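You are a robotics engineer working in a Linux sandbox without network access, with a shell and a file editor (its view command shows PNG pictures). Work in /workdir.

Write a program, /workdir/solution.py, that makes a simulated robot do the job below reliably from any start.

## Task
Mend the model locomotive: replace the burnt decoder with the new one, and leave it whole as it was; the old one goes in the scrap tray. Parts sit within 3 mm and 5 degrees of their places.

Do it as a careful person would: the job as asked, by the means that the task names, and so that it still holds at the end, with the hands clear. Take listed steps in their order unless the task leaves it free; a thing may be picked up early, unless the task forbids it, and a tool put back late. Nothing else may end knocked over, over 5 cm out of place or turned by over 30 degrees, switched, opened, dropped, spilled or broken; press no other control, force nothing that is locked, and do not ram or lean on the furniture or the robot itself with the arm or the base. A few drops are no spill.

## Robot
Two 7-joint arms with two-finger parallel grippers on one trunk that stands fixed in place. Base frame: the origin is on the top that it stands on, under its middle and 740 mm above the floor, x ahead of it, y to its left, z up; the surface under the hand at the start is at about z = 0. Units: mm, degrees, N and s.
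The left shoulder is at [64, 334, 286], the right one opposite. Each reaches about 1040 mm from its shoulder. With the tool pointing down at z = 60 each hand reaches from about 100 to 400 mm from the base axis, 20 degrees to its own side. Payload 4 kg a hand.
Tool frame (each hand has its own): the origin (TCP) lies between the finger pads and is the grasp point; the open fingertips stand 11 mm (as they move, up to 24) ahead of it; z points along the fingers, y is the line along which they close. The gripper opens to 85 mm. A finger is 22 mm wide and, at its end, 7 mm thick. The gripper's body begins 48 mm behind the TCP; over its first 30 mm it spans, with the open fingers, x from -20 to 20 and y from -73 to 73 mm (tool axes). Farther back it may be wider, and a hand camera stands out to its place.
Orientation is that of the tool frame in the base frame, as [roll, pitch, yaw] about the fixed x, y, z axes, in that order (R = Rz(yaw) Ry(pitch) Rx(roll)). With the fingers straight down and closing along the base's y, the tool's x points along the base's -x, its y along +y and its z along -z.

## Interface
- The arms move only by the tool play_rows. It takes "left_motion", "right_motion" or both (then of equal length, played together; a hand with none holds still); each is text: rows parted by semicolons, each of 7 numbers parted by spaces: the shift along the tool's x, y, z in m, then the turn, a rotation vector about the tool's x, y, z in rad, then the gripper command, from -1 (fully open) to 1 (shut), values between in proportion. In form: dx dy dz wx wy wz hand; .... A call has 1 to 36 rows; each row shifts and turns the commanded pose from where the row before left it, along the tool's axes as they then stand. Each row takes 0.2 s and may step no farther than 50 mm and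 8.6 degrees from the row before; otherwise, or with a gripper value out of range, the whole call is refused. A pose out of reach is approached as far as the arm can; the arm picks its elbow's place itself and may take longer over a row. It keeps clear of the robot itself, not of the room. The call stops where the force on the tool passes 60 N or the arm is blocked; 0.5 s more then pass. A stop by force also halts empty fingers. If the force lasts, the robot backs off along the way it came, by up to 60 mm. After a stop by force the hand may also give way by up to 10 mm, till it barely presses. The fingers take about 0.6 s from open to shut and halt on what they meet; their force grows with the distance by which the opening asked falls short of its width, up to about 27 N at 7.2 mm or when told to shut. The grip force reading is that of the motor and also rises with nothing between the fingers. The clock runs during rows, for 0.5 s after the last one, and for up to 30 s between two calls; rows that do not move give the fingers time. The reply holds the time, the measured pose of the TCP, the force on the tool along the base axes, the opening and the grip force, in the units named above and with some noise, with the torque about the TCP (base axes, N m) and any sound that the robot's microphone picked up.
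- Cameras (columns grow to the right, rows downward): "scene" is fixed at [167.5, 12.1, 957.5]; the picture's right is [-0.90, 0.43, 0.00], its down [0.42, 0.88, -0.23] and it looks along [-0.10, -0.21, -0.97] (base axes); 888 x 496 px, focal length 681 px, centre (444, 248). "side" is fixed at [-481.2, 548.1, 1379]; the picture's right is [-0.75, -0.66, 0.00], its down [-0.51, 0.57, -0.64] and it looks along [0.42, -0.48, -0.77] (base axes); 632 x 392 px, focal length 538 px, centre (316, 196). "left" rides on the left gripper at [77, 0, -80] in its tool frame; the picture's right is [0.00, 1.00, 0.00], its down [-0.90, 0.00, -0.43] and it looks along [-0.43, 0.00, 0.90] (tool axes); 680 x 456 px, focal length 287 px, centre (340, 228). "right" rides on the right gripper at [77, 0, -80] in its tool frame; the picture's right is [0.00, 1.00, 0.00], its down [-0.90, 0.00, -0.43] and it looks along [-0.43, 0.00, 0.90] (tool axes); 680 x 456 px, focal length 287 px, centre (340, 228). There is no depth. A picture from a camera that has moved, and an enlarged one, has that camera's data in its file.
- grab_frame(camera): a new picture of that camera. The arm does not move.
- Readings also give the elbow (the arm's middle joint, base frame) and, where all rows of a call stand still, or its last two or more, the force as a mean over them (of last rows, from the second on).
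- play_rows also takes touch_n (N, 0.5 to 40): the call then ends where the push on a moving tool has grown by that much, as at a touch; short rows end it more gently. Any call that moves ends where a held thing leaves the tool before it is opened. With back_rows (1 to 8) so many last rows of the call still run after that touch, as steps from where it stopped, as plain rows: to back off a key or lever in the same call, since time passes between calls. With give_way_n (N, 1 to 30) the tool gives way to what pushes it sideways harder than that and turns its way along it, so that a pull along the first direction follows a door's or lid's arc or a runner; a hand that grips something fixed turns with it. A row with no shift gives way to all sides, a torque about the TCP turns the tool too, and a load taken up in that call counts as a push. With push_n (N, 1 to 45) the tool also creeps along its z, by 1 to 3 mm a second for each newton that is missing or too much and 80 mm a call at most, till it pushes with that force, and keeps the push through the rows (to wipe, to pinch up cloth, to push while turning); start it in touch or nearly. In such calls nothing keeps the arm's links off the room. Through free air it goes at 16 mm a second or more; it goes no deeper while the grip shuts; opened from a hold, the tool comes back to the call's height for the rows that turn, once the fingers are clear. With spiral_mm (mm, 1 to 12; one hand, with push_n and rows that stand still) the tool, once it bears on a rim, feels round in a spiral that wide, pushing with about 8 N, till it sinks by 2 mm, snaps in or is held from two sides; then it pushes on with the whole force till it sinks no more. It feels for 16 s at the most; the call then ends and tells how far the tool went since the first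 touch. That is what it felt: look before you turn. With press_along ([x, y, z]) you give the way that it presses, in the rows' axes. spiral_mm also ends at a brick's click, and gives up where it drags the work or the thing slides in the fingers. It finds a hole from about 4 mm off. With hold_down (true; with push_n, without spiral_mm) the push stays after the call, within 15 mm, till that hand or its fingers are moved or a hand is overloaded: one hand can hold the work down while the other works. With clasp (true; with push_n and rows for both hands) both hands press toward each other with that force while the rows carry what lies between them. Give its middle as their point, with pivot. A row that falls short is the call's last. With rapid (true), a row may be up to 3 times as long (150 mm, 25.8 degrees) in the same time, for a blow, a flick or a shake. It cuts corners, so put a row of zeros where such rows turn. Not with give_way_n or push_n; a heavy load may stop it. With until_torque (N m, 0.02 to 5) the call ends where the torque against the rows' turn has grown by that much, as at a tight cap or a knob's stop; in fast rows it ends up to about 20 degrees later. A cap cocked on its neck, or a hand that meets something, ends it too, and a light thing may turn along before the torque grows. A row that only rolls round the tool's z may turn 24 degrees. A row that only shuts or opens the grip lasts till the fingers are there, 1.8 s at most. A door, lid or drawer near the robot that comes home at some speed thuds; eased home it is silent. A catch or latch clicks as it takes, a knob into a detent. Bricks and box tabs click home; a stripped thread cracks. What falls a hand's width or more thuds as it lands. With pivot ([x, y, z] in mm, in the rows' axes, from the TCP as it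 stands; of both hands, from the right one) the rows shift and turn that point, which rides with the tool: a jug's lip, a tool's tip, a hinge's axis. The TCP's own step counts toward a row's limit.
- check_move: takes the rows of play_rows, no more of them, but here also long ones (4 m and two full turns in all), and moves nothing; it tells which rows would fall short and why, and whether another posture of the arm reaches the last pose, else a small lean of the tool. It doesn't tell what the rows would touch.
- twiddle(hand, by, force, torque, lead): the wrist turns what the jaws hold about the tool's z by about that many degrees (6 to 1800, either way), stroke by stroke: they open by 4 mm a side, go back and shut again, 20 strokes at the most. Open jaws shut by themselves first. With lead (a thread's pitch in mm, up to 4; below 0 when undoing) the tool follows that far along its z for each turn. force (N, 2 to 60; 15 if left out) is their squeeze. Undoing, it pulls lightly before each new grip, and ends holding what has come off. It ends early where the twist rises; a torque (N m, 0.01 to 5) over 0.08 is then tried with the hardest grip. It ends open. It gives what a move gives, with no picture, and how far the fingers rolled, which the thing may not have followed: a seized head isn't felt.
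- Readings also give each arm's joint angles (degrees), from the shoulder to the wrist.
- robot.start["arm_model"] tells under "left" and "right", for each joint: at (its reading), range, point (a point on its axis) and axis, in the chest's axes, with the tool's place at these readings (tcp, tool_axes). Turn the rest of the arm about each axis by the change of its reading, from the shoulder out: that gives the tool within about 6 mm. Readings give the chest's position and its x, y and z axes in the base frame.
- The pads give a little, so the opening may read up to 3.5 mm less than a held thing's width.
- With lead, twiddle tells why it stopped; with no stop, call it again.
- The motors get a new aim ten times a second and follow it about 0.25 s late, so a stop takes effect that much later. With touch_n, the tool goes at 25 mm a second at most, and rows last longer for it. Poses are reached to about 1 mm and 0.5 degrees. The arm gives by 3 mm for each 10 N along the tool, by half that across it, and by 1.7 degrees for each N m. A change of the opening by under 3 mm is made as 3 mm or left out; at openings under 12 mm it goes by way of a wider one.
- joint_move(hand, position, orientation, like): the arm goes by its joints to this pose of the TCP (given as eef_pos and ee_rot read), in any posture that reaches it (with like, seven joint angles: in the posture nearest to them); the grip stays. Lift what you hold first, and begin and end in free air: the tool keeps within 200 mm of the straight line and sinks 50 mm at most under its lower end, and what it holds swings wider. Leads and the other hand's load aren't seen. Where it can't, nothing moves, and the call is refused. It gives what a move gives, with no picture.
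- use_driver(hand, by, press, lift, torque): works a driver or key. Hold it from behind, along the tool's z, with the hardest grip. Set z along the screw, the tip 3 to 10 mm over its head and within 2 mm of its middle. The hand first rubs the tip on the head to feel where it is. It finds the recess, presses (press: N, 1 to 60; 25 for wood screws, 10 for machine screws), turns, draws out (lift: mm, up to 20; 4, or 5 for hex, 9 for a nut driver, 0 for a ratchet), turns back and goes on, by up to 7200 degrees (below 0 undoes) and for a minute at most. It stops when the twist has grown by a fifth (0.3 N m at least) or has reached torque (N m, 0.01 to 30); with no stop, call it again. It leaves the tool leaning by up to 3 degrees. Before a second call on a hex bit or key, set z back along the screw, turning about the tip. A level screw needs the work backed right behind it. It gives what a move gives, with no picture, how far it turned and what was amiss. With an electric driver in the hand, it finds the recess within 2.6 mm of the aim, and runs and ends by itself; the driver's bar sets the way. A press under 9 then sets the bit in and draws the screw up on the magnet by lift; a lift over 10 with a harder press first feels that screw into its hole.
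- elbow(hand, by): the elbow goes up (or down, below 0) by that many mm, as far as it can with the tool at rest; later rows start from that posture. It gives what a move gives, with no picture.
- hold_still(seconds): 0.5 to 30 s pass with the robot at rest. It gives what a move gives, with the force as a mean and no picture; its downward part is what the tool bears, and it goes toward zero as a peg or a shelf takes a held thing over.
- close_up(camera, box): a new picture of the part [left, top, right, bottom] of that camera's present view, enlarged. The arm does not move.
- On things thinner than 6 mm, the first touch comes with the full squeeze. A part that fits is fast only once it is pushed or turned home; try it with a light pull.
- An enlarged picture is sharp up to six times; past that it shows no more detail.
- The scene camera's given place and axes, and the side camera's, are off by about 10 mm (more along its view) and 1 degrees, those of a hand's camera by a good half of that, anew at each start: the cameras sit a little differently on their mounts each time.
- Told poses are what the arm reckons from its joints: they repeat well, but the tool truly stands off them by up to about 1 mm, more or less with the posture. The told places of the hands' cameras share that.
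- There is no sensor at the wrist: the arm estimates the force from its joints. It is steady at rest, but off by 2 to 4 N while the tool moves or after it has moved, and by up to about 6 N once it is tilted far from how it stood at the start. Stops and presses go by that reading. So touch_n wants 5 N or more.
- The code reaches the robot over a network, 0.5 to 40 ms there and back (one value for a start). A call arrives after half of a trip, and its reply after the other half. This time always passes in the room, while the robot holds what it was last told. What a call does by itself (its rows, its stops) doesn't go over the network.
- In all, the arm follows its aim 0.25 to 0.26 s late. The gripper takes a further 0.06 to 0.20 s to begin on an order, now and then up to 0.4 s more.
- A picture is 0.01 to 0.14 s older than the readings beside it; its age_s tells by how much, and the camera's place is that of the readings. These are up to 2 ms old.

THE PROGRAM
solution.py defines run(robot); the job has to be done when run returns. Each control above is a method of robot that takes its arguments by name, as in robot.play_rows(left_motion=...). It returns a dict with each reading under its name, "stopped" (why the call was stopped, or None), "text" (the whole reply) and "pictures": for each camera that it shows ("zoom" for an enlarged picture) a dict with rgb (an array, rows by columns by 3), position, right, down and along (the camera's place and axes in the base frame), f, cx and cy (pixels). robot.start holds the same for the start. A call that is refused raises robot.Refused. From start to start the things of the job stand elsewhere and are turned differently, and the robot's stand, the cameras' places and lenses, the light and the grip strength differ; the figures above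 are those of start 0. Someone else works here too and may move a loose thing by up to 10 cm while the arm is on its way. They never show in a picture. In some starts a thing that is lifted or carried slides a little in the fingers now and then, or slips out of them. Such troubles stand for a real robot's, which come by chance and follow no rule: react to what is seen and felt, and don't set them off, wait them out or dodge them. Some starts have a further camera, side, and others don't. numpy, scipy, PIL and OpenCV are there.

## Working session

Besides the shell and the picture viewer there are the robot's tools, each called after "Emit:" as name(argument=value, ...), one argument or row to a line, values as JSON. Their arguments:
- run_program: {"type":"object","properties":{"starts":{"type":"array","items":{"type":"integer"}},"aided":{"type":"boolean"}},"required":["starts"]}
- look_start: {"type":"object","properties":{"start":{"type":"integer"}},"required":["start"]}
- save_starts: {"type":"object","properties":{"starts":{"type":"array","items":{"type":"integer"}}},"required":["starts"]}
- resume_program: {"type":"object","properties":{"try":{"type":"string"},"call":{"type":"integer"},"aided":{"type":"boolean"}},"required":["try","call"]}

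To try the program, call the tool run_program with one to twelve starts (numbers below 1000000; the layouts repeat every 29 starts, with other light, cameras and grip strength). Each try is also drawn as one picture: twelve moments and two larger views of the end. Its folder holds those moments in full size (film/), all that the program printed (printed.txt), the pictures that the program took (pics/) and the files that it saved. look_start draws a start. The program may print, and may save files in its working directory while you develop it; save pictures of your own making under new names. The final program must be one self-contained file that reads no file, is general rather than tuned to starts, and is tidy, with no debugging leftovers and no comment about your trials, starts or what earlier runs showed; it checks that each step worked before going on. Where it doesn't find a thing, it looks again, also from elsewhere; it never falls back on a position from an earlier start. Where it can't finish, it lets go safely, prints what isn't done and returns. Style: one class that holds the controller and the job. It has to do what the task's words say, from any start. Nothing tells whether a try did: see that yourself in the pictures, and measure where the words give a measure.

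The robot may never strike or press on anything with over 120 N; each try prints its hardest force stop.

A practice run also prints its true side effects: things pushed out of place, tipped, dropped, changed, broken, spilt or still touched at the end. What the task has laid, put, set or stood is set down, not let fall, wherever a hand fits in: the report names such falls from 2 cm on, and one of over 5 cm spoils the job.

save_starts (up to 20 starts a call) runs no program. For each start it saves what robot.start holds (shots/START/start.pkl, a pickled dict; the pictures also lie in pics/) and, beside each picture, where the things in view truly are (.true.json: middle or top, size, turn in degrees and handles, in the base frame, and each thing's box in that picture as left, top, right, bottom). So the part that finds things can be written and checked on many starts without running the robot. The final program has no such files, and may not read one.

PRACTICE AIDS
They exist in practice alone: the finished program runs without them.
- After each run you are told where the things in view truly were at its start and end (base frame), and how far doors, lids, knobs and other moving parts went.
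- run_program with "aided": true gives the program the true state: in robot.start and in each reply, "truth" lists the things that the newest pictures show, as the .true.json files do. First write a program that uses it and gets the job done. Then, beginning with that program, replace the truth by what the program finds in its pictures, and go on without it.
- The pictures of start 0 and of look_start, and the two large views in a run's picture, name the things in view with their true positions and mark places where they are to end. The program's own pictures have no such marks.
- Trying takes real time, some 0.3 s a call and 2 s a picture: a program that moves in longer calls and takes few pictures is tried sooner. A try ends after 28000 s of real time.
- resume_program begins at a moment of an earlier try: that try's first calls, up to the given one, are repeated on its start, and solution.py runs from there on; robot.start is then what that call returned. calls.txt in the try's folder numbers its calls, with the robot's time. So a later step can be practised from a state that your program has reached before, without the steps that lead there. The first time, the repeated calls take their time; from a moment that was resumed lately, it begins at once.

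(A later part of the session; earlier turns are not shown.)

Emit:
run_program(
  starts=[13,6,16,19,14,10,7,15],
  aided=true,
)

```text
start 13: the program ran to its end; ended at 561 s after 380 calls; force stops 0; side effects: none; picture: runs/020_start13/film.png
truly, at the start (base frame, mm): new decoder middle [254.0, -288.0, 10.0], turned 112.0 degrees; locomotive shell middle [180.0, -219.0, 79.0], turned -90.0 degrees; scrap top [75.0, -128.0, 4.0], turned -82.0 degrees; locomotive leaflet middle [415.0, -275.0, 133.0], turned -93.0 degrees; locomotive chassis middle [180.0, -220.0, 46.0], turned -90.0 degrees
truly, at the end (base frame, mm): new decoder middle [161.0, -58.0, 15.0], turned 93.0 degrees; locomotive shell middle [257.0, -37.0, 29.0], turned -75.0 degrees; burnt decoder middle [76.0, -131.0, 14.0], turned -142.0 degrees; scrap top [75.0, -128.0, 4.0], turned -81.0 degrees; antistatic pad middle [162.0, -55.0, 6.0], turned -89.0 degrees; scrap tray middle [75.0, -128.0, 11.0], turned -81.0 degrees; blue plug middle [178.0, 80.0, 7.0], turned -90.0 degrees; locomotive chassis middle [179.0, -220.0, 46.0], turned -90.0 degrees; blue lead middle [65.0, 109.0, 3.0]; blue plug middle [178.0, 138.0, 7.0], turned -90.0 degrees; yellow plug middle [176.0, 204.0, 7.0], turned -90.0 degrees; yellow lead middle [65.0, 233.0, 3.0]; locomotive leaflet middle [415.0, -275.0, 133.0], turned -93.0 degrees; yellow plug middle [176.0, 262.0, 7.0], turned -90.0 degrees
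Setback in plugging the new decoder in: something is in the way of the new decoder
Setback in plugging the new decoder in: the new decoder could not be turned the right way up
Setback in plugging the new decoder in: the new decoder could not be turned the right way up
    if self.reaches(tool) and wanted(grasp, tool):
       ~~~~~~~~~~~~^^^^^^
  File "solution.py", line 365, in reaches
    return 'every row is in reach' in self.robot.check_move(left_motion=self.rows(poses[1:]))['text']
                                      ~~~~~~~~~~~~~~~~~~~~~^^^^^^^^^^^^^^^^^^^^^^^^^^^^^^^^^^
  File "solution.py", line 1093, in call
    if _tm.time()-s.t0>1100: raise TimeoutError('watchdog')
                             ^^^^^^^^^^^^^^^^^^^^^^^^^^^^^^
TimeoutError: watchdog

calls 381 checks 56 pics 77 sim 561 real 1249 cpu 228

start 6: the program did not end by itself; ended at 595 s after 409 calls; force stops 0; side effects: lc decoder is still touched; picture: runs/020_start6/film.png
truly, at the start (base frame, mm): new decoder middle [41.0, -241.0, 10.0], turned 47.0 degrees; locomotive shell middle [180.0, -220.0, 79.0], turned -90.0 degrees; scrap top [68.0, -113.0, 4.0], turned 84.0 degrees; locomotive leaflet middle [411.0, -259.0, 133.0], turned -86.0 degrees; wiring chart middle [469.0, 295.0, 145.0], turned -90.0 degrees; locomotive chassis middle [180.0, -220.0, 46.0], turned -90.0 degrees
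truly, at the end (base frame, mm): new decoder middle [229.0, -37.0, 38.0], turned 105.0 degrees; locomotive shell middle [142.0, 29.0, 29.0], turned 0.0 degrees; burnt decoder middle [69.0, -114.0, 14.0], turned -36.0 degrees; scrap top [68.0, -113.0, 4.0], turned 84.0 degrees; antistatic pad middle [160.0, -55.0, 6.0], turned -90.0 degrees; blue plug middle [179.0, 80.0, 7.0], turned -90.0 degrees; blue plug middle [179.0, 138.0, 7.0], turned -90.0 degrees; locomotive chassis middle [180.0, -219.0, 46.0], turned -90.0 degrees; scrap tray middle [68.0, -113.0, 11.0], turned 84.0 degrees; blue lead middle [65.0, 109.0, 3.0]; yellow plug middle [176.0, 204.0, 7.0], turned -90.0 degrees; locomotive leaflet middle [411.0, -259.0, 133.0], turned -86.0 degrees; yellow plug middle [176.0, 262.0, 7.0], turned -90.0 degrees; yellow lead middle [65.0, 233.0, 3.0]; red plug middle [176.0, 328.0, 7.0], turned -90.0 degrees; wiring chart middle [469.0, 295.0, 145.0], turned -90.0 degrees
Setback in plugging the new decoder in: the new decoder is not where it was
Setback in plugging the new decoder in: the new decoder could not be turned the right way up
Setback in plugging the new decoder in: the new decoder could not be turned the right way up

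start 16: the program ran to its end; ended at 567 s after 402 calls; force stops 0; side effects: none; picture: runs/020_start16/film.png
truly, at the start (base frame, mm): new decoder middle [134.0, -8.0, 8.0], turned -116.0 degrees; locomotive shell middle [180.0, -220.0, 79.0], turned -90.0 degrees; scrap top [66.0, -175.0, 4.0], turned -88.0 degrees; locomotive leaflet middle [355.0, -241.0, 133.0], turned -98.0 degrees; locomotive chassis middle [180.0, -220.0, 46.0], turned -90.0 degrees; scrap tray middle [66.0, -175.0, 11.0], turned -88.0 degrees; wiring chart middle [469.0, 295.0, 145.0], turned -90.0 degrees; antistatic pad middle [176.0, -34.0, 6.0], turned -76.0 degrees
truly, at the end (base frame, mm): new decoder middle [111.0, -66.0, 8.0], turned -120.0 degrees; locomotive shell middle [247.0, -10.0, 29.0], turned -90.0 degrees; burnt decoder middle [67.0, -175.0, 14.0], turned -118.0 degrees; scrap top [66.0, -175.0, 4.0], turned -88.0 degrees; antistatic pad middle [176.0, -34.0, 6.0], turned -76.0 degrees; scrap tray middle [66.0, -175.0, 11.0], turned -88.0 degrees; blue plug middle [179.0, 80.0, 7.0], turned -90.0 degrees; locomotive chassis middle [180.0, -219.0, 46.0], turned -90.0 degrees; blue lead middle [65.0, 109.0, 3.0]; blue plug middle [179.0, 138.0, 7.0], turned -90.0 degrees; locomotive leaflet middle [355.0, -241.0, 133.0], turned -98.0 degrees
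Setback in plugging the new decoder in: the new decoder could not be turned the right way up
Setback in plugging the new decoder in: the new decoder could not be turned the right way up
 **options)
           ~~~~~~~~~^^^^^^^^^^^^^^^^^^^^^^^^^^^^^^^^^^^^^^^^^^^^^^^^^
  File "solution.py", line 283, in play
    self.reading = self.robot.play_rows(**{hand + '_motion': self.rows(batch, hand)}, **options)
                   ~~~~~~~~~~~~~~~~~~~~^^^^^^^^^^^^^^^^^^^^^^^^^^^^^^^^^^^^^^^^^^^^^^^^^^^^^^^^^
  File "solution.py", line 1093, in call
    if _tm.time()-s.t0>1100: raise TimeoutError('watchdog')
                             ^^^^^^^^^^^^^^^^^^^^^^^^^^^^^^
TimeoutError: watchdog

calls 403 checks 74 pics 76 sim 567 real 1243 cpu 192

start 19: the program ran to its end; ended at 588 s after 399 calls; force stops 0; side effects: none; picture: runs/020_start19/film.png
truly, at the start (base frame, mm): new decoder middle [151.0, -94.0, 15.0], turned 57.0 degrees; locomotive shell middle [180.0, -220.0, 79.0], turned -90.0 degrees; scrap top [92.0, -195.0, 4.0], turned 175.0 degrees; locomotive leaflet middle [403.0, -279.0, 133.0], turned -85.0 degrees; wiring chart middle [469.0, 295.0, 145.0], turned -90.0 degrees
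truly, at the end (base frame, mm): new decoder middle [159.0, -53.0, 15.0], turned 88.0 degrees; locomotive shell middle [290.0, -12.0, 29.0], turned -166.0 degrees; burnt decoder middle [95.0, -194.0, 14.0], turned -156.0 degrees; scrap top [92.0, -195.0, 4.0], turned 175.0 degrees; antistatic pad middle [158.0, -54.0, 6.0], turned -91.0 degrees; blue plug middle [179.0, 80.0, 7.0], turned -90.0 degrees; scrap tray middle [92.0, -195.0, 11.0], turned 175.0 degrees; locomotive chassis middle [179.0, -220.0, 46.0], turned -90.0 degrees; blue lead middle [65.0, 109.0, 3.0]; blue plug middle [179.0, 138.0, 7.0], turned -90.0 degrees; yellow plug middle [176.0, 204.0, 7.0], turned -90.0 degrees; yellow lead middle [65.0, 233.0, 3.0]; yellow plug middle [176.0, 262.0, 7.0], turned -90.0 degrees; locomotive leaflet middle [403.0, -279.0, 133.0], turned -85.0 degrees; red plug middle [176.0, 328.0, 7.0], turned -90.0 degrees
Setback in plugging the new decoder in: something is in the way of the new decoder
Setback in plugging the new decoder in: the new decoder could not be turned the right way up
Setback in plugging the new decoder in: the new decoder could not be turned the right way up
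 **options)
           ~~~~~~~~~^^^^^^^^^^^^^^^^^^^^^^^^^^^^^^^^^^^^^^^^^^^^^^^^^
  File "solution.py", line 283, in play
    self.reading = self.robot.play_rows(**{hand + '_motion': self.rows(batch, hand)}, **options)
                   ~~~~~~~~~~~~~~~~~~~~^^^^^^^^^^^^^^^^^^^^^^^^^^^^^^^^^^^^^^^^^^^^^^^^^^^^^^^^^
  File "solution.py", line 1093, in call
    if _tm.time()-s.t0>1100: raise TimeoutError('watchdog')
                             ^^^^^^^^^^^^^^^^^^^^^^^^^^^^^^
TimeoutError: watchdog

calls 400 checks 58 pics 80 sim 588 real 1217 cpu 210

start 14: the program ran to its end; ended at 250 s after 167 calls; force stops 0; side effects: none; picture: runs/020_start14/film.png
truly, at the start (base frame, mm): new decoder middle [42.0, -239.0, 10.0], turned 141.0 degrees; locomotive shell middle [180.0, -220.0, 79.0], turned -90.0 degrees; scrap top [81.0, -107.0, 4.0], turned -1.0 degrees; locomotive leaflet middle [381.0, -215.0, 133.0], turned -87.0 degrees; wiring chart middle [469.0, 295.0, 145.0], turned -90.0 degrees
truly, at the end (base frame, mm): new decoder middle [179.0, -240.0, 64.0], turned -90.0 degrees; locomotive shell middle [146.0, 20.0, 29.0], turned 0.0 degrees; burnt decoder middle [81.0, -106.0, 14.0], turned -91.0 degrees; scrap top [81.0, -107.0, 4.0], turned -1.0 degrees; blue plug middle [179.0, 80.0, 7.0], turned -90.0 degrees; antistatic pad middle [160.0, -55.0, 6.0], turned -90.0 degrees; blue plug middle [179.0, 138.0, 7.0], turned -90.0 degrees; blue lead middle [65.0, 109.0, 3.0]; scrap tray middle [81.0, -107.0, 11.0], turned -1.0 degrees; yellow plug middle [176.0, 204.0, 7.0], turned -90.0 degrees; yellow lead middle [65.0, 233.0, 3.0]; yellow plug middle [176.0, 262.0, 7.0], turned -90.0 degrees; locomotive chassis middle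 [179.0, -220.0, 46.0], turned -90.0 degrees; red plug middle [176.0, 328.0, 7.0], turned -90.0 degrees; locomotive leaflet middle [381.0, -215.0, 133.0], turned -87.0 degrees; wiring chart middle [469.0, 295.0, 145.0], turned -90.0 degrees
Setback in putting the shell back on: stopped in row 6 (left hand): the held thing left the tool; the commanded pose is now the measured one
ep=10)
    ~~~~~~~~~^^^^^^^^^^^^^^^^^^^^^^^^^^^^^^^^^^^^^^^^^^^^^^^^^^^^^^^^^^^^^^^^^^^^^^^^^^^^^^^^^
  File "solution.py", line 299, in move
    return self.play(poses[1:] + poses[-1:] * still, hand, **options)
           ~~~~~~~~~^^^^^^^^^^^^^^^^^^^^^^^^^^^^^^^^^^^^^^^^^^^^^^^^^
  File "solution.py", line 291, in play
    raise RuntimeError(stopped or 'a pose was out of reach')
RuntimeError: stopped in row 2 (left hand): the held thing left the tool; the commanded pose is now the measured one

calls 167 checks 23 pics 40 sim 250 real 441 cpu 61

start 10: the program ran to its end; ended at 246 s after 153 calls; force stops 0; side effects: none; picture: runs/020_start10/film.png
truly, at the start (base frame, mm): new decoder middle [47.0, -76.0, 10.0], turned -96.0 degrees; locomotive shell middle [180.0, -220.0, 79.0], turned -90.0 degrees; scrap top [90.0, -154.0, 4.0], turned -171.0 degrees; locomotive leaflet middle [373.0, -280.0, 133.0], turned -88.0 degrees; wiring chart middle [469.0, 295.0, 145.0], turned -90.0 degrees
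truly, at the end (base frame, mm): new decoder middle [180.0, -240.0, 64.0], turned -90.0 degrees; locomotive shell middle [356.0, -16.0, 29.0], turned 18.0 degrees; burnt decoder middle [92.0, -154.0, 14.0], turned -80.0 degrees; scrap top [90.0, -154.0, 4.0], turned -171.0 degrees; locomotive leaflet middle [373.0, -280.0, 133.0], turned -88.0 degrees; blue plug middle [179.0, 80.0, 7.0], turned -90.0 degrees; antistatic pad middle [160.0, -55.0, 6.0], turned -90.0 degrees; locomotive chassis middle [180.0, -220.0, 46.0], turned -90.0 degrees; wiring chart middle [469.0, 295.0, 145.0], turned -90.0 degrees; blue plug middle [179.0, 138.0, 7.0], turned -90.0 degrees; yellow plug middle [176.0, 204.0, 7.0], turned -90.0 degrees; scrap tray middle [90.0, -154.0, 11.0], turned -171.0 degrees; blue lead middle [65.0, 109.0, 3.0]
Setback in putting the shell back on: the shell is not where it was
Setback in putting the shell back on: the shell lies so that the hand cannot take it
Setback in putting the shell back on: the shell lies so that the hand cannot take it
Setback in putting the shell back on: the shell lies so that the hand cannot take it
Setback in putting the shell back on: the shell lies so that the hand cannot take it
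Not done: putting the shell back on
calls 153 checks 25 pics 40 sim 246 real 438 cpu 68

start 7: the program ran to its end; ended at 221 s after 153 calls; force stops 0; side effects: none; picture: runs/020_start7/film.png
truly, at the start (base frame, mm): new decoder middle [179.0, 19.0, 10.0], turned -151.0 degrees; locomotive shell middle [180.0, -220.0, 79.0], turned -90.0 degrees; scrap top [66.0, -117.0, 4.0], turned -175.0 degrees; locomotive leaflet middle [331.0, -276.0, 133.0], turned -90.0 degrees; locomotive chassis middle [180.0, -220.0, 46.0], turned -90.0 degrees
truly, at the end (base frame, mm): new decoder middle [178.0, -238.0, 65.0], turned -91.0 degrees; locomotive shell middle [179.0, -217.0, 80.0], turned -91.0 degrees; burnt decoder middle [65.0, -117.0, 14.0], turned -85.0 degrees; scrap top [66.0, -117.0, 4.0], turned -175.0 degrees; locomotive chassis middle [179.0, -219.0, 47.0], turned -91.0 degrees; locomotive leaflet middle [331.0, -276.0, 133.0], turned -90.0 degrees; scrap tray middle [66.0, -117.0, 11.0], turned -175.0 degrees; antistatic pad middle [160.0, -55.0, 6.0], turned -90.0 degrees; blue plug middle [181.0, 80.0, 7.0], turned -92.0 degrees; blue lead middle [66.0, 109.0, 3.0]; blue plug middle [179.0, 138.0, 7.0], turned -90.0 degrees
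calls 153 checks 21 pics 40 sim 221 real 433 cpu 48

start 15: the program ran to its end; ended at 594 s after 399 calls; force stops 0; side effects: lc decoder is still touched; picture: runs/020_start15/film.png
truly, at the start (base frame, mm): new decoder middle [98.0, -66.0, 10.0], turned 88.0 degrees; locomotive shell middle [180.0, -220.0, 79.0], turned -90.0 degrees; scrap top [70.0, -163.0, 4.0], turned -99.0 degrees; locomotive leaflet middle [406.0, -173.0, 133.0], turned -89.0 degrees; wiring chart middle [469.0, 295.0, 145.0], turned -90.0 degrees; locomotive chassis middle [180.0, -220.0, 46.0], turned -90.0 degrees
truly, at the end (base frame, mm): new decoder middle [161.0, -56.0, 45.0], turned 89.0 degrees; locomotive shell middle [247.0, -26.0, 29.0], turned -75.0 degrees; burnt decoder middle [70.0, -169.0, 14.0], turned -99.0 degrees; scrap top [70.0, -163.0, 4.0], turned -99.0 degrees; antistatic pad middle [160.0, -55.0, 6.0], turned -91.0 degrees; blue plug middle [179.0, 80.0, 7.0], turned -90.0 degrees; scrap tray middle [70.0, -163.0, 11.0], turned -99.0 degrees; locomotive chassis middle [181.0, -221.0, 49.0], turned -90.0 degrees; blue lead middle [65.0, 109.0, 3.0]; blue plug middle [179.0, 138.0, 7.0], turned -90.0 degrees; locomotive leaflet middle [406.0, -173.0, 133.0], turned -89.0 degrees; yellow plug middle [176.0, 204.0, 7.0], turned -90.0 degrees; yellow lead middle [65.0, 233.0, 3.0]; yellow plug middle [176.0, 262.0, 7.0], turned -90.0 degrees; red plug middle [176.0, 328.0, 7.0], turned -90.0 degrees
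Setback in plugging the new decoder in: the new decoder is not where it was
Setback in plugging the new decoder in: something is in the way of the new decoder
Setback in plugging the new decoder in: the new decoder could not be turned the right way up
Setback in plugging the new decoder in: the new decoder could not be turned the right way up
 best_place
    if self.reaches(*via, tool):
       ~~~~~~~~~~~~^^^^^^^^^^^^
  File "solution.py", line 365, in reaches
    return 'every row is in reach' in self.robot.check_move(left_motion=self.rows(poses[1:]))['text']
                                      ~~~~~~~~~~~~~~~~~~~~~^^^^^^^^^^^^^^^^^^^^^^^^^^^^^^^^^^
  File "solution.py", line 1093, in call
    if _tm.time()-s.t0>1100: raise TimeoutError('watchdog')
                             ^^^^^^^^^^^^^^^^^^^^^^^^^^^^^^
TimeoutError: watchdog

calls 400 checks 58 pics 83 sim 594 real 1224 cpu 215
```

```bash
cd /workdir && ls && ls runs | tail -30 && cat lg.sh mk.sh && wc sol.py tail.py
```

```text
base.py
bundle.py
c1.py
c2.py
cal.pkl
col.py
dat.py
dm.py
lg.sh
mk.sh
mos.py
off.py
ov.py
pics
rep.py
runs
s1.py
s10.py
s11.py
s2.py
s3.py
s4.py
s5.py
s6.py
s7.py
s8.py
s9.py
shots
sol.py
sol_a.py
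solution.py
start0
summ.py
t1.py
t10.py
t11.py
t12.py
t13.py
t2.py
t3.py
t4.py
t5.py
t6.py
t7.py
t8.py
t9.py
tail.py
v
vis.py
vt.py
x1.py
x2.py
013_start0
013_start16
014_start0
014_start10
014_start12
014_start13
014_start15
014_start17
014_start19
014_start21
014_start22
014_start25
014_start7
014_start8
015_start8
016_start8
017_start8
018_start8
019_start0
019_start13
019_start16
019_start6
020_start10
020_start13
020_start14
020_start15
020_start16
020_start19
020_start6
020_start7
#!/bin/sh
# lg.sh run [from-pattern] [n] [all]
f=$(ls -d /workdir/runs/$1 | head -1)/log.txt
awk -v p="${2:-.}" '$0~p{on=1} on' $f | { if [ -n "$4" ]; then cat; else grep -E '^E|^##|heard|stopped|reach,|check '; fi; } | sed 's/stopped in row \([0-9]*\) (left hand): the force on the tool changed by as much as was asked.*/TOUCH row \1/; s/; the commanded pose.*//; s/ truth / tr/; s/\.0,/,/g; s/\.0\]/]/g; s/left hand would fall short: //; s/; no clear posture.*//; s/; another posture.*/ ALT/;s/ decoder//' | awk '/ check /{c++; if(c>2) next} !/ check /{if(c>2) print "   ...",c,"checks"; c=0} {print}' | cut -c1-175 | head -${3:-40}
#!/bin/sh
cd /workdir && cat sol.py tail.py > solution.py && python -c "import solution" && echo built
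 1078  6849 56940 sol.py
  104   441  6794 tail.py
 1182  7290 63734 total
```

```bash
cd /workdir && sed -n 1,420p sol.py
```

```text
"""Mends the model locomotive: shell off, burnt decoder into the scrap tray, new decoder in, shell on again.

The left arm does the work and finds everything with its hand camera, by fitting box models of the things to the
pictures. Poses are 4 x 4 matrices in the base frame; units are mm, degrees and N.
"""
from itertools import product
from types import SimpleNamespace as Bag

import cv2
import numpy as np
from numpy.linalg import inv, norm
from scipy.spatial.transform import Rotation

UP = np.array([0., 0., 1.])


# Geometry

def unit(v):
    return v / (norm(v, axis=-1, keepdims=True) + 1e-12)


def wrap(angle):
    return (angle + 180) % 360 - 180


def turn(axes, degrees):
    return Rotation.from_euler(axes, degrees, degrees=True).as_matrix()


def pose(position=(0, 0, 0), rotation=np.eye(3)):
    T = np.eye(4)
    T[:3, :3], T[:3, 3] = rotation, position
    return T


def facing(heading, lean=0):
    """The tool pointing down, its camera side toward heading, and leaning to that side."""
    return turn('ZYX', [heading, lean, 180])


def apply(T, points):
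    return np.asarray(points, float) @ T[:3, :3].T + T[:3, 3]


def raised(T, height):
    return pose(height * UP) @ T


def level(T, height):
    return pose([*T[:2, 3], height], turn('z', np.degrees(np.arctan2(T[1, 0], T[0, 0]))))


def nudged(T, step, axes=np.eye(3)):
    """T shifted (mm) and turned (degrees) about its own origin, along the given axes."""
    rotation = Rotation.from_rotvec(axes @ step[3:], degrees=True).as_matrix()
    return pose(T[:3, 3] + axes @ step[:3], rotation @ T[:3, :3])


def apart(a, b):
    """Distance and angle between two poses."""
    return norm(a[:3, 3] - b[:3, 3]), np.degrees(Rotation.from_matrix(a[:3, :3].T @ b[:3, :3]).magnitude())


def slant(direction):
    """Angle between a unit vector and straight up."""
    return np.degrees(np.arccos(np.clip(direction[2], -1, 1)))


def boxes(*ranges):
    return np.array([np.transpose(r) for r in ranges], float)


def column(x, y, radius, top):
    return [[(x - a * radius, x + a * radius), (y - b * radius, y + b * radius), (0, top)] for a, b in ((1, .4), (.72, .72), (.4, 1))]


def corners(some_boxes):
    return np.array([point for box in some_boxes for point in product(*box.T)])


def box_distance(some_boxes, points):
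    """Distance from each point to the nearest box; below 0 inside."""
    out = abs(points[:, None] - some_boxes.mean(1)) - (some_boxes[:, 1] - some_boxes[:, 0]) / 2
    return (norm(out.clip(0), axis=2) + out.max(2).clip(max=0)).min(1)


def ray_hits(some_boxes, T, eye, rays):
    """How far each ray goes to each of the boxes, whose frame has the pose T; infinite where it misses."""
    ends = (some_boxes - (eye - T[:3, 3]) @ T[:3, :3]) / ((rays @ T[:3, :3])[:, None, None] + 1e-12)
    near, far = ends.min(2).max(2), ends.max(2).min(2)
    return np.where((near <= far) & (near > 0), near, np.inf)


def project(view, T, points):
    """Pixels and depths of points whose frame has the pose T in the camera's."""
    local = apply(T, points)
    depth = np.maximum(local[..., 2], 1)
    return view.centre + view.f * local[..., :2] / depth[..., None], depth


def sample(image, pixels):
    return cv2.remap(image, pixels.astype(np.float32), None, cv2.INTER_LINEAR, borderMode=cv2.BORDER_REPLICATE)


# The things and the hand

def model(parts, mark, rests, creased=()):
    """A thing made of boxes (colour, x range, y range, z range, edge radius; a flat disc has None for it).

    mark is the part by whose colour it is spotted, rests the ways in which it may lie (roll, pitch). The model
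    lists points along all edges, each with the normals of the two faces that meet there.
    """
    solid = boxes(*[part[1:4] for part in parts])
    spacing = max(1, np.ptp(solid[0], axis=0).max() / 30)
    rows = []
    for index, (box, (*_, radius)) in enumerate(zip(solid, parts)):
        middle, size = box.mean(0), box[1] - box[0]
        if radius is None:
            spokes = [turn('z', angle)[:, 0] for angle in range(0, 360, 10)]
            rows += [[*middle + size * (spoke + UP) / 2, *UP, *spoke, 0, index] for spoke in spokes]
            continue
        for axis, a, b in product(range(3), (-1, 1), (-1, 1)):
            along, first, second = np.roll(np.eye(3), -axis, 0) * [[1], [a], [b]]
            length = max(0, size[axis] - 2 * radius - 1)
            count = int(length / spacing) + 1
            for place in length * ((np.arange(count) + .5) / count - .5):
                rows.append([*middle + size * (first + second) / 2 + place * along, *first, *second, radius, index])
    rows = np.array(rows)
    return Bag(colours=[part[0] for part in parts], boxes=solid, corners=corners(solid), mark=mark, creased=creased,
               discs=[index for index, part in enumerate(parts) if part[4] is None],
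               rests=[turn('xy', rest) for rest in rests], points=rows[:, :3], first=rows[:, 3:6],
               second=rows[:, 6:9], radius=rows[:, 9:10], part=rows[:, 10].astype(int))


# Shell and chassis share one frame: the middle of the deck, x toward the nose. A decoder's x points to its orange end.
DECK = 51
HOME = pose([20.1, 0, 13.35])
PIN_LENGTH = 7
DECODER_PARTS = [('blue', (-14.9, 8), (-8.9, 8.9), (-2.8, 9.9), 0), ('orange', (8, 14.95), (-9, 9), (-2.9, 10.5), 1),
                 ('gold', (-11, 1), (-1.5, 1.5), (-10, -2.8), .5), ('gold', (6.2, 11.6), (-1.5, 1.5), (-10, -2.8), .5)]
DECODER_RESTS = [(0, 0), (90, 0), (-90, 0), (180, 0), (0, 90), (0, -90), (42, 0), (-42, 0)]
MODELS = {
    'shell': model([('orange', (-19.5, 65.15), (-19, 19), (0, 37.5), 1.5),
                    ('orange', (-65.3, -19.5), (-27, 27), (0, 54.6), 1),
                    ('grey', (-65.65, -19.2), (-27.9, 27.9), (54.6, 57), .5),
                    ('grey', (35.2, 41.3), (-3.05, 3.05), (37.5, 50.7), 2),
                    ('grey', (65.15, 65.45), (-12.2, 12.2), (7, 32.8), 0)], 0, [(0, 0), (90, 0), (-90, 0)]),
    'chassis': model([('green', (-8, 52), (-14, 14), (1.7, 1.9), 0),
                      ('orange', (41, 49), (-4, 4), (1.9, 2.4), None)], 0, [(0, 0)]),
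    'tray': model([('grey', (-41.3, 41.3), (-36.3, 36.3), (0, 21), 1)], 0, [(0, 0)]),
    'new decoder': model(DECODER_PARTS, 1, DECODER_RESTS, ('blue', 'orange')),
    'burnt decoder': model(DECODER_PARTS + [('sooty', (-11.8, 5), (-8.4, 8.4), (9.9, 10), None)], 1, DECODER_RESTS, ('blue', 'orange')),
}
SOLIDS = {name: thing.boxes for name, thing in MODELS.items()} | {
    'chassis': boxes([(-116, 116), (-38, 38), (-51, -40)], [(-108, 108), (-28, 28), (-40, -36)],
                     [(-116, 116), (-19, 19), (-40, -32)], [(-97, 97), (-18, 18), (-32, -7)],
                     [(-76, 76), (-28, 28), (-32, 0)], [(-8, 52), (-14, 14), (0, 2)], [(5, 34), (-4.5, 4.5), (0, 10)],
                     [(-50, -20), (-11, 11), (0, 22)], [(-20, -9), (-8, 8), (0, 20)],
                     [(57, 63), (-16, 16), (0, 8)], [(-63, -57), (-24, 24), (0, 8)]),
    'tray': boxes([(-42, 42), (-37, 37), (0, 4)], [(-43, -38), (-38, 38), (0, 22)], [(38, 43), (-38, 38), (0, 22)],
                  [(-43, 43), (-38, -33), (0, 22)], [(-43, 43), (33, 38), (0, 22)]),
    'pad': boxes([(-30, 30), (-22, 22), (0, 12)]),
    'leaflet': boxes([(0, 100), (-212, 212), (0, 297)]),
    'robot': boxes(*column(0, 0, 47, 105), *column(-35, 0, 30, 900), *column(60, -330, 46, 600), *column(60, 330, 46, 340)),
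}
LEAFLET_SLOPE = pose(rotation=turn('y', 26.8))

# What flat things look like from above: patches of (colour, height, x range, y range, weight), and yaws to try.
TEMPLATES = {
    'tray': ([('grey', 14, (-42, 42), (-37, 37), 2.9), ('grey', 14, (-52, 52), (-47, 47), -2.9)], range(0, 180, 3)),
    'pad': ([('pink', 10, (-30, 30), (-22, 22), 2.1), ('pink', 10, (-40, 40), (-32, 32), -2.1)], range(0, 180, 2)),
    'leaflet': ([('paper', 2, (1, 7), (-210, 210), .6), ('table', 0, (-7, -1), (-210, 210), .6),
                 ('paper', 2, (1, 7), (214, 240), -.1), ('paper', 2, (1, 7), (-240, -214), -.1)], range(-45, 46)),
}

# Colours by their red-blue (a) and green (b) shares, once the picture is balanced on the table.
TABLE_COLOUR = np.array([.29, .337, .374])
COLOURS = {
    'orange': lambda a, b: (a > .19) & (b < .1 * a) & (b > -.55 * a),
    'gold': lambda a, b: (a > .15) & (b > .33 * a) & (b < 2 * a),
    'blue': lambda a, b: (a < -.06) & (b < .02) & (a + 2 * b < -.15) & (b > a),
    'green': lambda a, b: (b > .06) & (b > 2 * abs(a + .02)),
    'pink': lambda a, b: (a > .04) & (b < -.08) & (b < -1.1 * a),
    'grey': lambda a, b: (abs(a + .03) < .032) & (abs(b) < .04),
    'sooty': lambda a, b: (abs(a - .06) < .12) & (abs(b) < .06),
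    'paper': lambda a, b: (abs(a - .035) < .04) & (abs(b) < .06),
    'table': lambda a, b: (abs(a + .095) < .033) & (abs(b - .015) < .035),
}
DULL = ('grey', 'sooty')

# The table in front of the robot in cells, and the places from which the left hand overlooks it.
CELL = 2
GRID = np.stack(np.meshgrid(np.arange(-40, 540, CELL), np.arange(-540, 180, CELL)), -1).astype(float)
OVERLOOKS = [pose(place, facing(heading, lean)) for place, heading, lean in [
    ((200, -150, 400), 180, 0), ((170, -150, 380), 270, 0), ((170, -100, 380), 360, 0), ((130, -130, 330), 200, -10),
    ((200, -270, 300), 250, 0), ((220, 0, 330), 330, -10), ((200, -240, 300), 360, 0)]]
HUB = (180, -140)
CLUTTER_HEIGHT = 75
RIGHT_REST = pose((330, -450, 460), facing(180))


def finger_length(width):
    """How far the fingertips stand ahead of the TCP at this opening."""
    return .92 * np.sqrt(57.15 ** 2 - (width / 2 - 4.9) ** 2) - 28.6


def finger_boxes(width):
    """What the fingers may hide from the hand camera."""
    half, tip = width / 2, finger_length(width)
    one = boxes([(-11.5, 11.5), (half - .3, half + 7.5), (tip - 38, tip + .5)],
                [(-14, 14), (half + 6, half + 16), (tip - 55, tip - 11)], [(-20, 20), (half, 73), (-80, tip - 37)])
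    return np.concatenate([one, np.sort(one * [1, -1, 1], axis=1)])


def hand_spheres(width):
    """The hand, its camera and the wrist as spheres (x, y, z, radius) in the tool frame."""
    half, tip = width / 2, finger_length(width)
    finger = [(x, half + y, tip - z, 0) for x, y, z in product(np.linspace(-11, 11, 7), (0, 7.5), (0, 5, 12, 20, 30))]
    finger += [(x, half + y, tip - z, r) for x in (-7, 7) for y, z, r in ((7, 17, 7), (10, 30, 8), (10, 46, 13), (26, 52, 10))]
    finger += [(x, y, z, 14) for x in (-7, 7) for y, z in ((55 + width / 14, -63 - width / 4), (45 + width / 5, -50), (20, -62))]
    body = [(0, 0, z, 50) for z in range(-98, -340, -30)] + [(77, 0, -85, 30), (50, 0, -100, 30), (45, 0, -185, 50)]
    return np.concatenate([finger, np.multiply(finger, [1, -1, 1, 1]), body])


def resting(thing, rotation, spot, floor):
    """The pose of a thing that lies so turned on a floor of that height."""
    return pose([*spot[:2], floor - (thing.corners @ rotation[2]).min()], rotation)


class Mender:
    """The controller and the job. A step that goes wrong raises RuntimeError and is begun again from a fresh look."""

    def __init__(self, robot):
        self.robot = robot
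        self.reading = robot.start
        self.aim = {hand: self.tool(hand) for hand in ('left', 'right')}
        self.opening = {'left': 85, 'right': 85}
        self.shoulder = np.array(robot.start['arm_model']['left']['point'][0][:2])
        self.sounds = ''
        self.camera_in_tool = inv(self.tool()) @ self.told_camera(robot.start['pictures']['left'])
        self.mount_error = np.zeros(6)
        self.balance = None
        self.overviews = []
        self.places = {'robot': np.eye(4)}
        self.clutter_gap = np.full(GRID.shape[:2], 1000, np.float32)
        self.held = None
        self.failed_grasps = []

    # Moving

    def tool(self, hand='left'):
        return pose(self.reading[hand + '_eef_pos'], turn('xyz', self.reading[hand + '_ee_rot']))

    def width(self):
        return self.reading['left_gripper_width']

    def twist(self, T):
        """The heading, counted from the middle of the left wrist's range, and the heading of that middle."""
        middle = np.degrees(np.arctan2(*(T[:2, 3] - self.shoulder)[::-1])) - 5
        return wrap(np.degrees(np.arctan2(T[1, 1], T[0, 1])) + 90 - middle), middle

    def glide(self, start, goal, step, angle):
        """Poses on the straight way to the goal, turning the way round that the wrist allows."""
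        first, last = sum(self.twist(start)), sum(self.twist(goal))
        begin = turn('z', -first) @ start[:3, :3]
        tilt = Rotation.from_matrix(begin.T @ turn('z', -last) @ goal[:3, :3]).as_rotvec(degrees=True)
        count = int(max(apart(start, goal)[0] / step, (abs(last - first) + norm(tilt)) / angle)) + 1
        return [pose(start[:3, 3] + share * (goal - start)[:3, 3], turn('z', first + share * (last - first)) @ begin
                     @ Rotation.from_rotvec(share * tilt, degrees=True).as_matrix())
                for share in np.arange(1, count + 1) / count]

    def rows(self, poses, hand='left'):
        steps = [inv(a) @ b for a, b in zip([self.aim[hand]] + poses, poses)]
        return '; '.join(' '.join('%.7f' % value for value in (
            *step[:3, 3] / 1000, *Rotation.from_matrix(step[:3, :3]).as_rotvec(), 1 - self.opening[hand] / 42.5))
            for step in steps)

    def play(self, poses, hand='left', **options):
        """Takes the hand through the poses. Tells whether a touch that was asked for ended that early."""
        for first in range(0, len(poses), 36):
            batch = poses[first:first + 36]
            self.reading = self.robot.play_rows(**{hand + '_motion': self.rows(batch, hand)}, **options)
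            self.aim[hand] = batch[-1]
            text, stopped = self.reading['text'], self.reading['stopped']
            self.sounds += ' '.join(line for line in text.split('\n') if 'heard' in line)
            if stopped or 'out of reach' in text:
                self.aim[hand] = self.tool(hand)
                if 'as much as was asked' in text or 'spiral_mm' in options:
                    return True
                raise RuntimeError(stopped or 'a pose was out of reach')
        return False

    def move(self, *stops, step=40, angle=8, still=0, hand='left', **options):
        poses = [self.aim[hand]]
        for stop in stops:
            if max(apart(poses[-1], stop)) > .01:
                poses += self.glide(poses[-1], stop, step, angle)
        return self.play(poses[1:] + poses[-1:] * still, hand, **options)

    def settle(self, goal):
        """Brings the tool to a goal close by, in free air, correcting for the friction in the joints."""
        self.move(goal, step=5, angle=2, still=1)
        for _ in range(3):
            miss = (goal - self.tool())[:3, 3]
            if norm(miss * [1, 1, .5]) < .7:
                break
            self.move(pose(.6 * miss) @ self.aim['left'], still=1)

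    def set_jaws(self, opening):
        if opening != self.opening['left']:
            self.opening['left'] = opening
            self.play([self.aim['left']])

    # Keeping clear

    def distance(self, points, skip=()):
        """How far each point is from the table, the known things and the clutter."""
        gaps = [box_distance(SOLIDS[name], apply(inv(place), points)) for name, place in self.places.items() if name not in skip]
        clutter = sample(self.clutter_gap, (points[None, :, :2] - GRID[0, 0]) / CELL)[0]
        return np.min([points[:, 2], np.maximum(clutter, points[:, 2] - CLUTTER_HEIGHT)] + gaps, axis=0)

    def clearance(self, T, width, skip=()):
        spheres = hand_spheres(width)
        return np.min(self.distance(apply(T, spheres[:, :3]), skip) - spheres[:, 3])

    def in_sight(self, name, point, tool):
        """Whether nothing else stands between the camera of a hand at that pose and a point on the thing."""
        return self.distance(np.linspace(point, (tool @ self.camera_in_tool)[:3, 3], 30)[2:], {name}).min() > 3

    def route(self, start, goal):
        """Up, across and down to the goal, no higher than it takes to keep clear even if the load sags.

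        Where the hand would swing against the robot itself, it goes by way of the hub and makes its turn there.
        """
        spheres = hand_spheres(self.width())

        def own_gap(T):
            return np.min(box_distance(SOLIDS['robot'], apply(T, spheres[:, :3])) - spheres[:, 3])

        def clear(T):
            if self.held:
                points = apply(T @ self.held.grip, MODELS[self.held.name].points[::7])
                if self.distance(points - np.ptp(points[:, 2]).clip(max=60) / 2 * UP).min() < 12:
                    return False
            return self.clearance(T, self.width(), {'robot'}) > 12 and own_gap(T) > least

        for height, detour in product(range(90, 420, 15), (False, True)):
            first, last = (raised(T, max(0, height - T[2, 3])) for T in (start, goal))
            least = min(0, own_gap(first), own_gap(last)) - 1
            way = [first] + [pose([*HUB, T[2, 3]], T[:3, :3]) for T in (first, last) if detour] + [last]
            if clear(first) and clear(last) and all(clear(T) for a, b in zip(way, way[1:]) for T in self.glide(a, b, 15, 10)):
                return way + [goal]
        raise RuntimeError('there is no clear way')

    def reaches(self, *stops):
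        """Whether the arm can go to these poses in turn."""
        if any(abs(self.twist(stop)[0]) > 168 for stop in stops):
            return False
        poses = [self.aim['left']]
        try:
            for stop in stops:
                for corner in self.route(poses[-1], stop):
                    poses += self.glide(poses[-1], corner, 300, 70)
            return 'every row is in reach' in self.robot.check_move(left_motion=self.rows(poses[1:]))['text']
        except (RuntimeError, self.robot.Refused):
            return False

    def travel(self, goal):
        self.move(*self.route(self.aim['left'], goal), step=25 if self.held else 40, angle=6 if self.held else 8, still=2)

    # Pictures

    @staticmethod
    def told_camera(picture):
        return pose(picture['position'], np.transpose([picture[axis] for axis in ('right', 'down', 'along')]))

    def camera(self, view, error=None):
        return view.told @ nudged(np.eye(4), self.mount_error if error is None else error)

    def view(self, picture):
        screens = {'fingers': (self.tool(), finger_boxes(self.width()))}
        if self.held:
            screens[self.held.name] = (self.tool() @ self.held.grip, MODELS[self.held.name].boxes + [[-1], [1]])
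        return Bag(rgb=cv2.GaussianBlur(picture['rgb'].astype(np.float32), (0, 0), 1), f=picture['f'],
                   centre=np.array([picture['cx'], picture['cy']]) - .5, size=np.array(picture['rgb'].shape[1::-1]),
                   told=self.told_camera(picture), screens=screens, masks={})

    def look(self, points=None, margin=6):
        """A picture from the left hand, enlarged round the points if some are given."""
        if points is not None:
            whole = self.view(self.robot.start['pictures']['left'])
            whole.told = self.tool() @ self.camera_in_tool
            pixels, depth = project(whole, inv(self.camera(whole)), points)
            zoom = np.min(whole.size / (np.ptp(pixels, axis=0) + 2 * margin * whole.f / depth.mean()))
            if zoom > 1.05:
                half = whole.size / min(zoom, 5) / 2
                middle = np.clip((pixels.min(0) + pixels.max(0)) / 2, half, whole.size - half)
                box = [int(round(value)) for value in (*middle - half, *middle + half)]
                return self.view(self.robot.close_up(camera='left', box=box)['pictures']['zoom'])
        return self.view(self.robot.grab_frame(camera='left')['pictures']['left'])

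    def balance_colours(self, view):
        """Takes the commonest colour on the table near the robot for the table's, and so learns the colour cast."""
        ground = np.insert(GRID[70:300:2, 40:150:2], 2, 0, axis=2)
        colours = sample(view.rgb, project(view, inv(self.camera(view)), ground)[0]).reshape(-1, 3) + 1
        colours /= colours.sum(1, keepdims=True)
        commonest = max(colours[::20], key=lambda colour: np.sum(norm(colours - colour, axis=1) < .012))
        self.balance = np.float32(TABLE_COLOUR / colours[norm(colours - commonest, axis=1) < .015].mean(0))

    def mask(self, view, colour):
        if colour not in view.masks:
            red, green, blue = np.moveaxis(view.rgb * self.balance, -1, 0)
            total = red + green + blue + 10
            view.masks[colour] = np.float32(COLOURS[colour]((red - blue) / total, (2 * green - red - blue) / total))
        return view.masks[colour]

    def render(self, thing, T, view, pixels):
        """Which part of the thing each pixel shows: -1 for none, -2 where the hand is in the way or the picture ends."""
        camera = self.camera(view)
```

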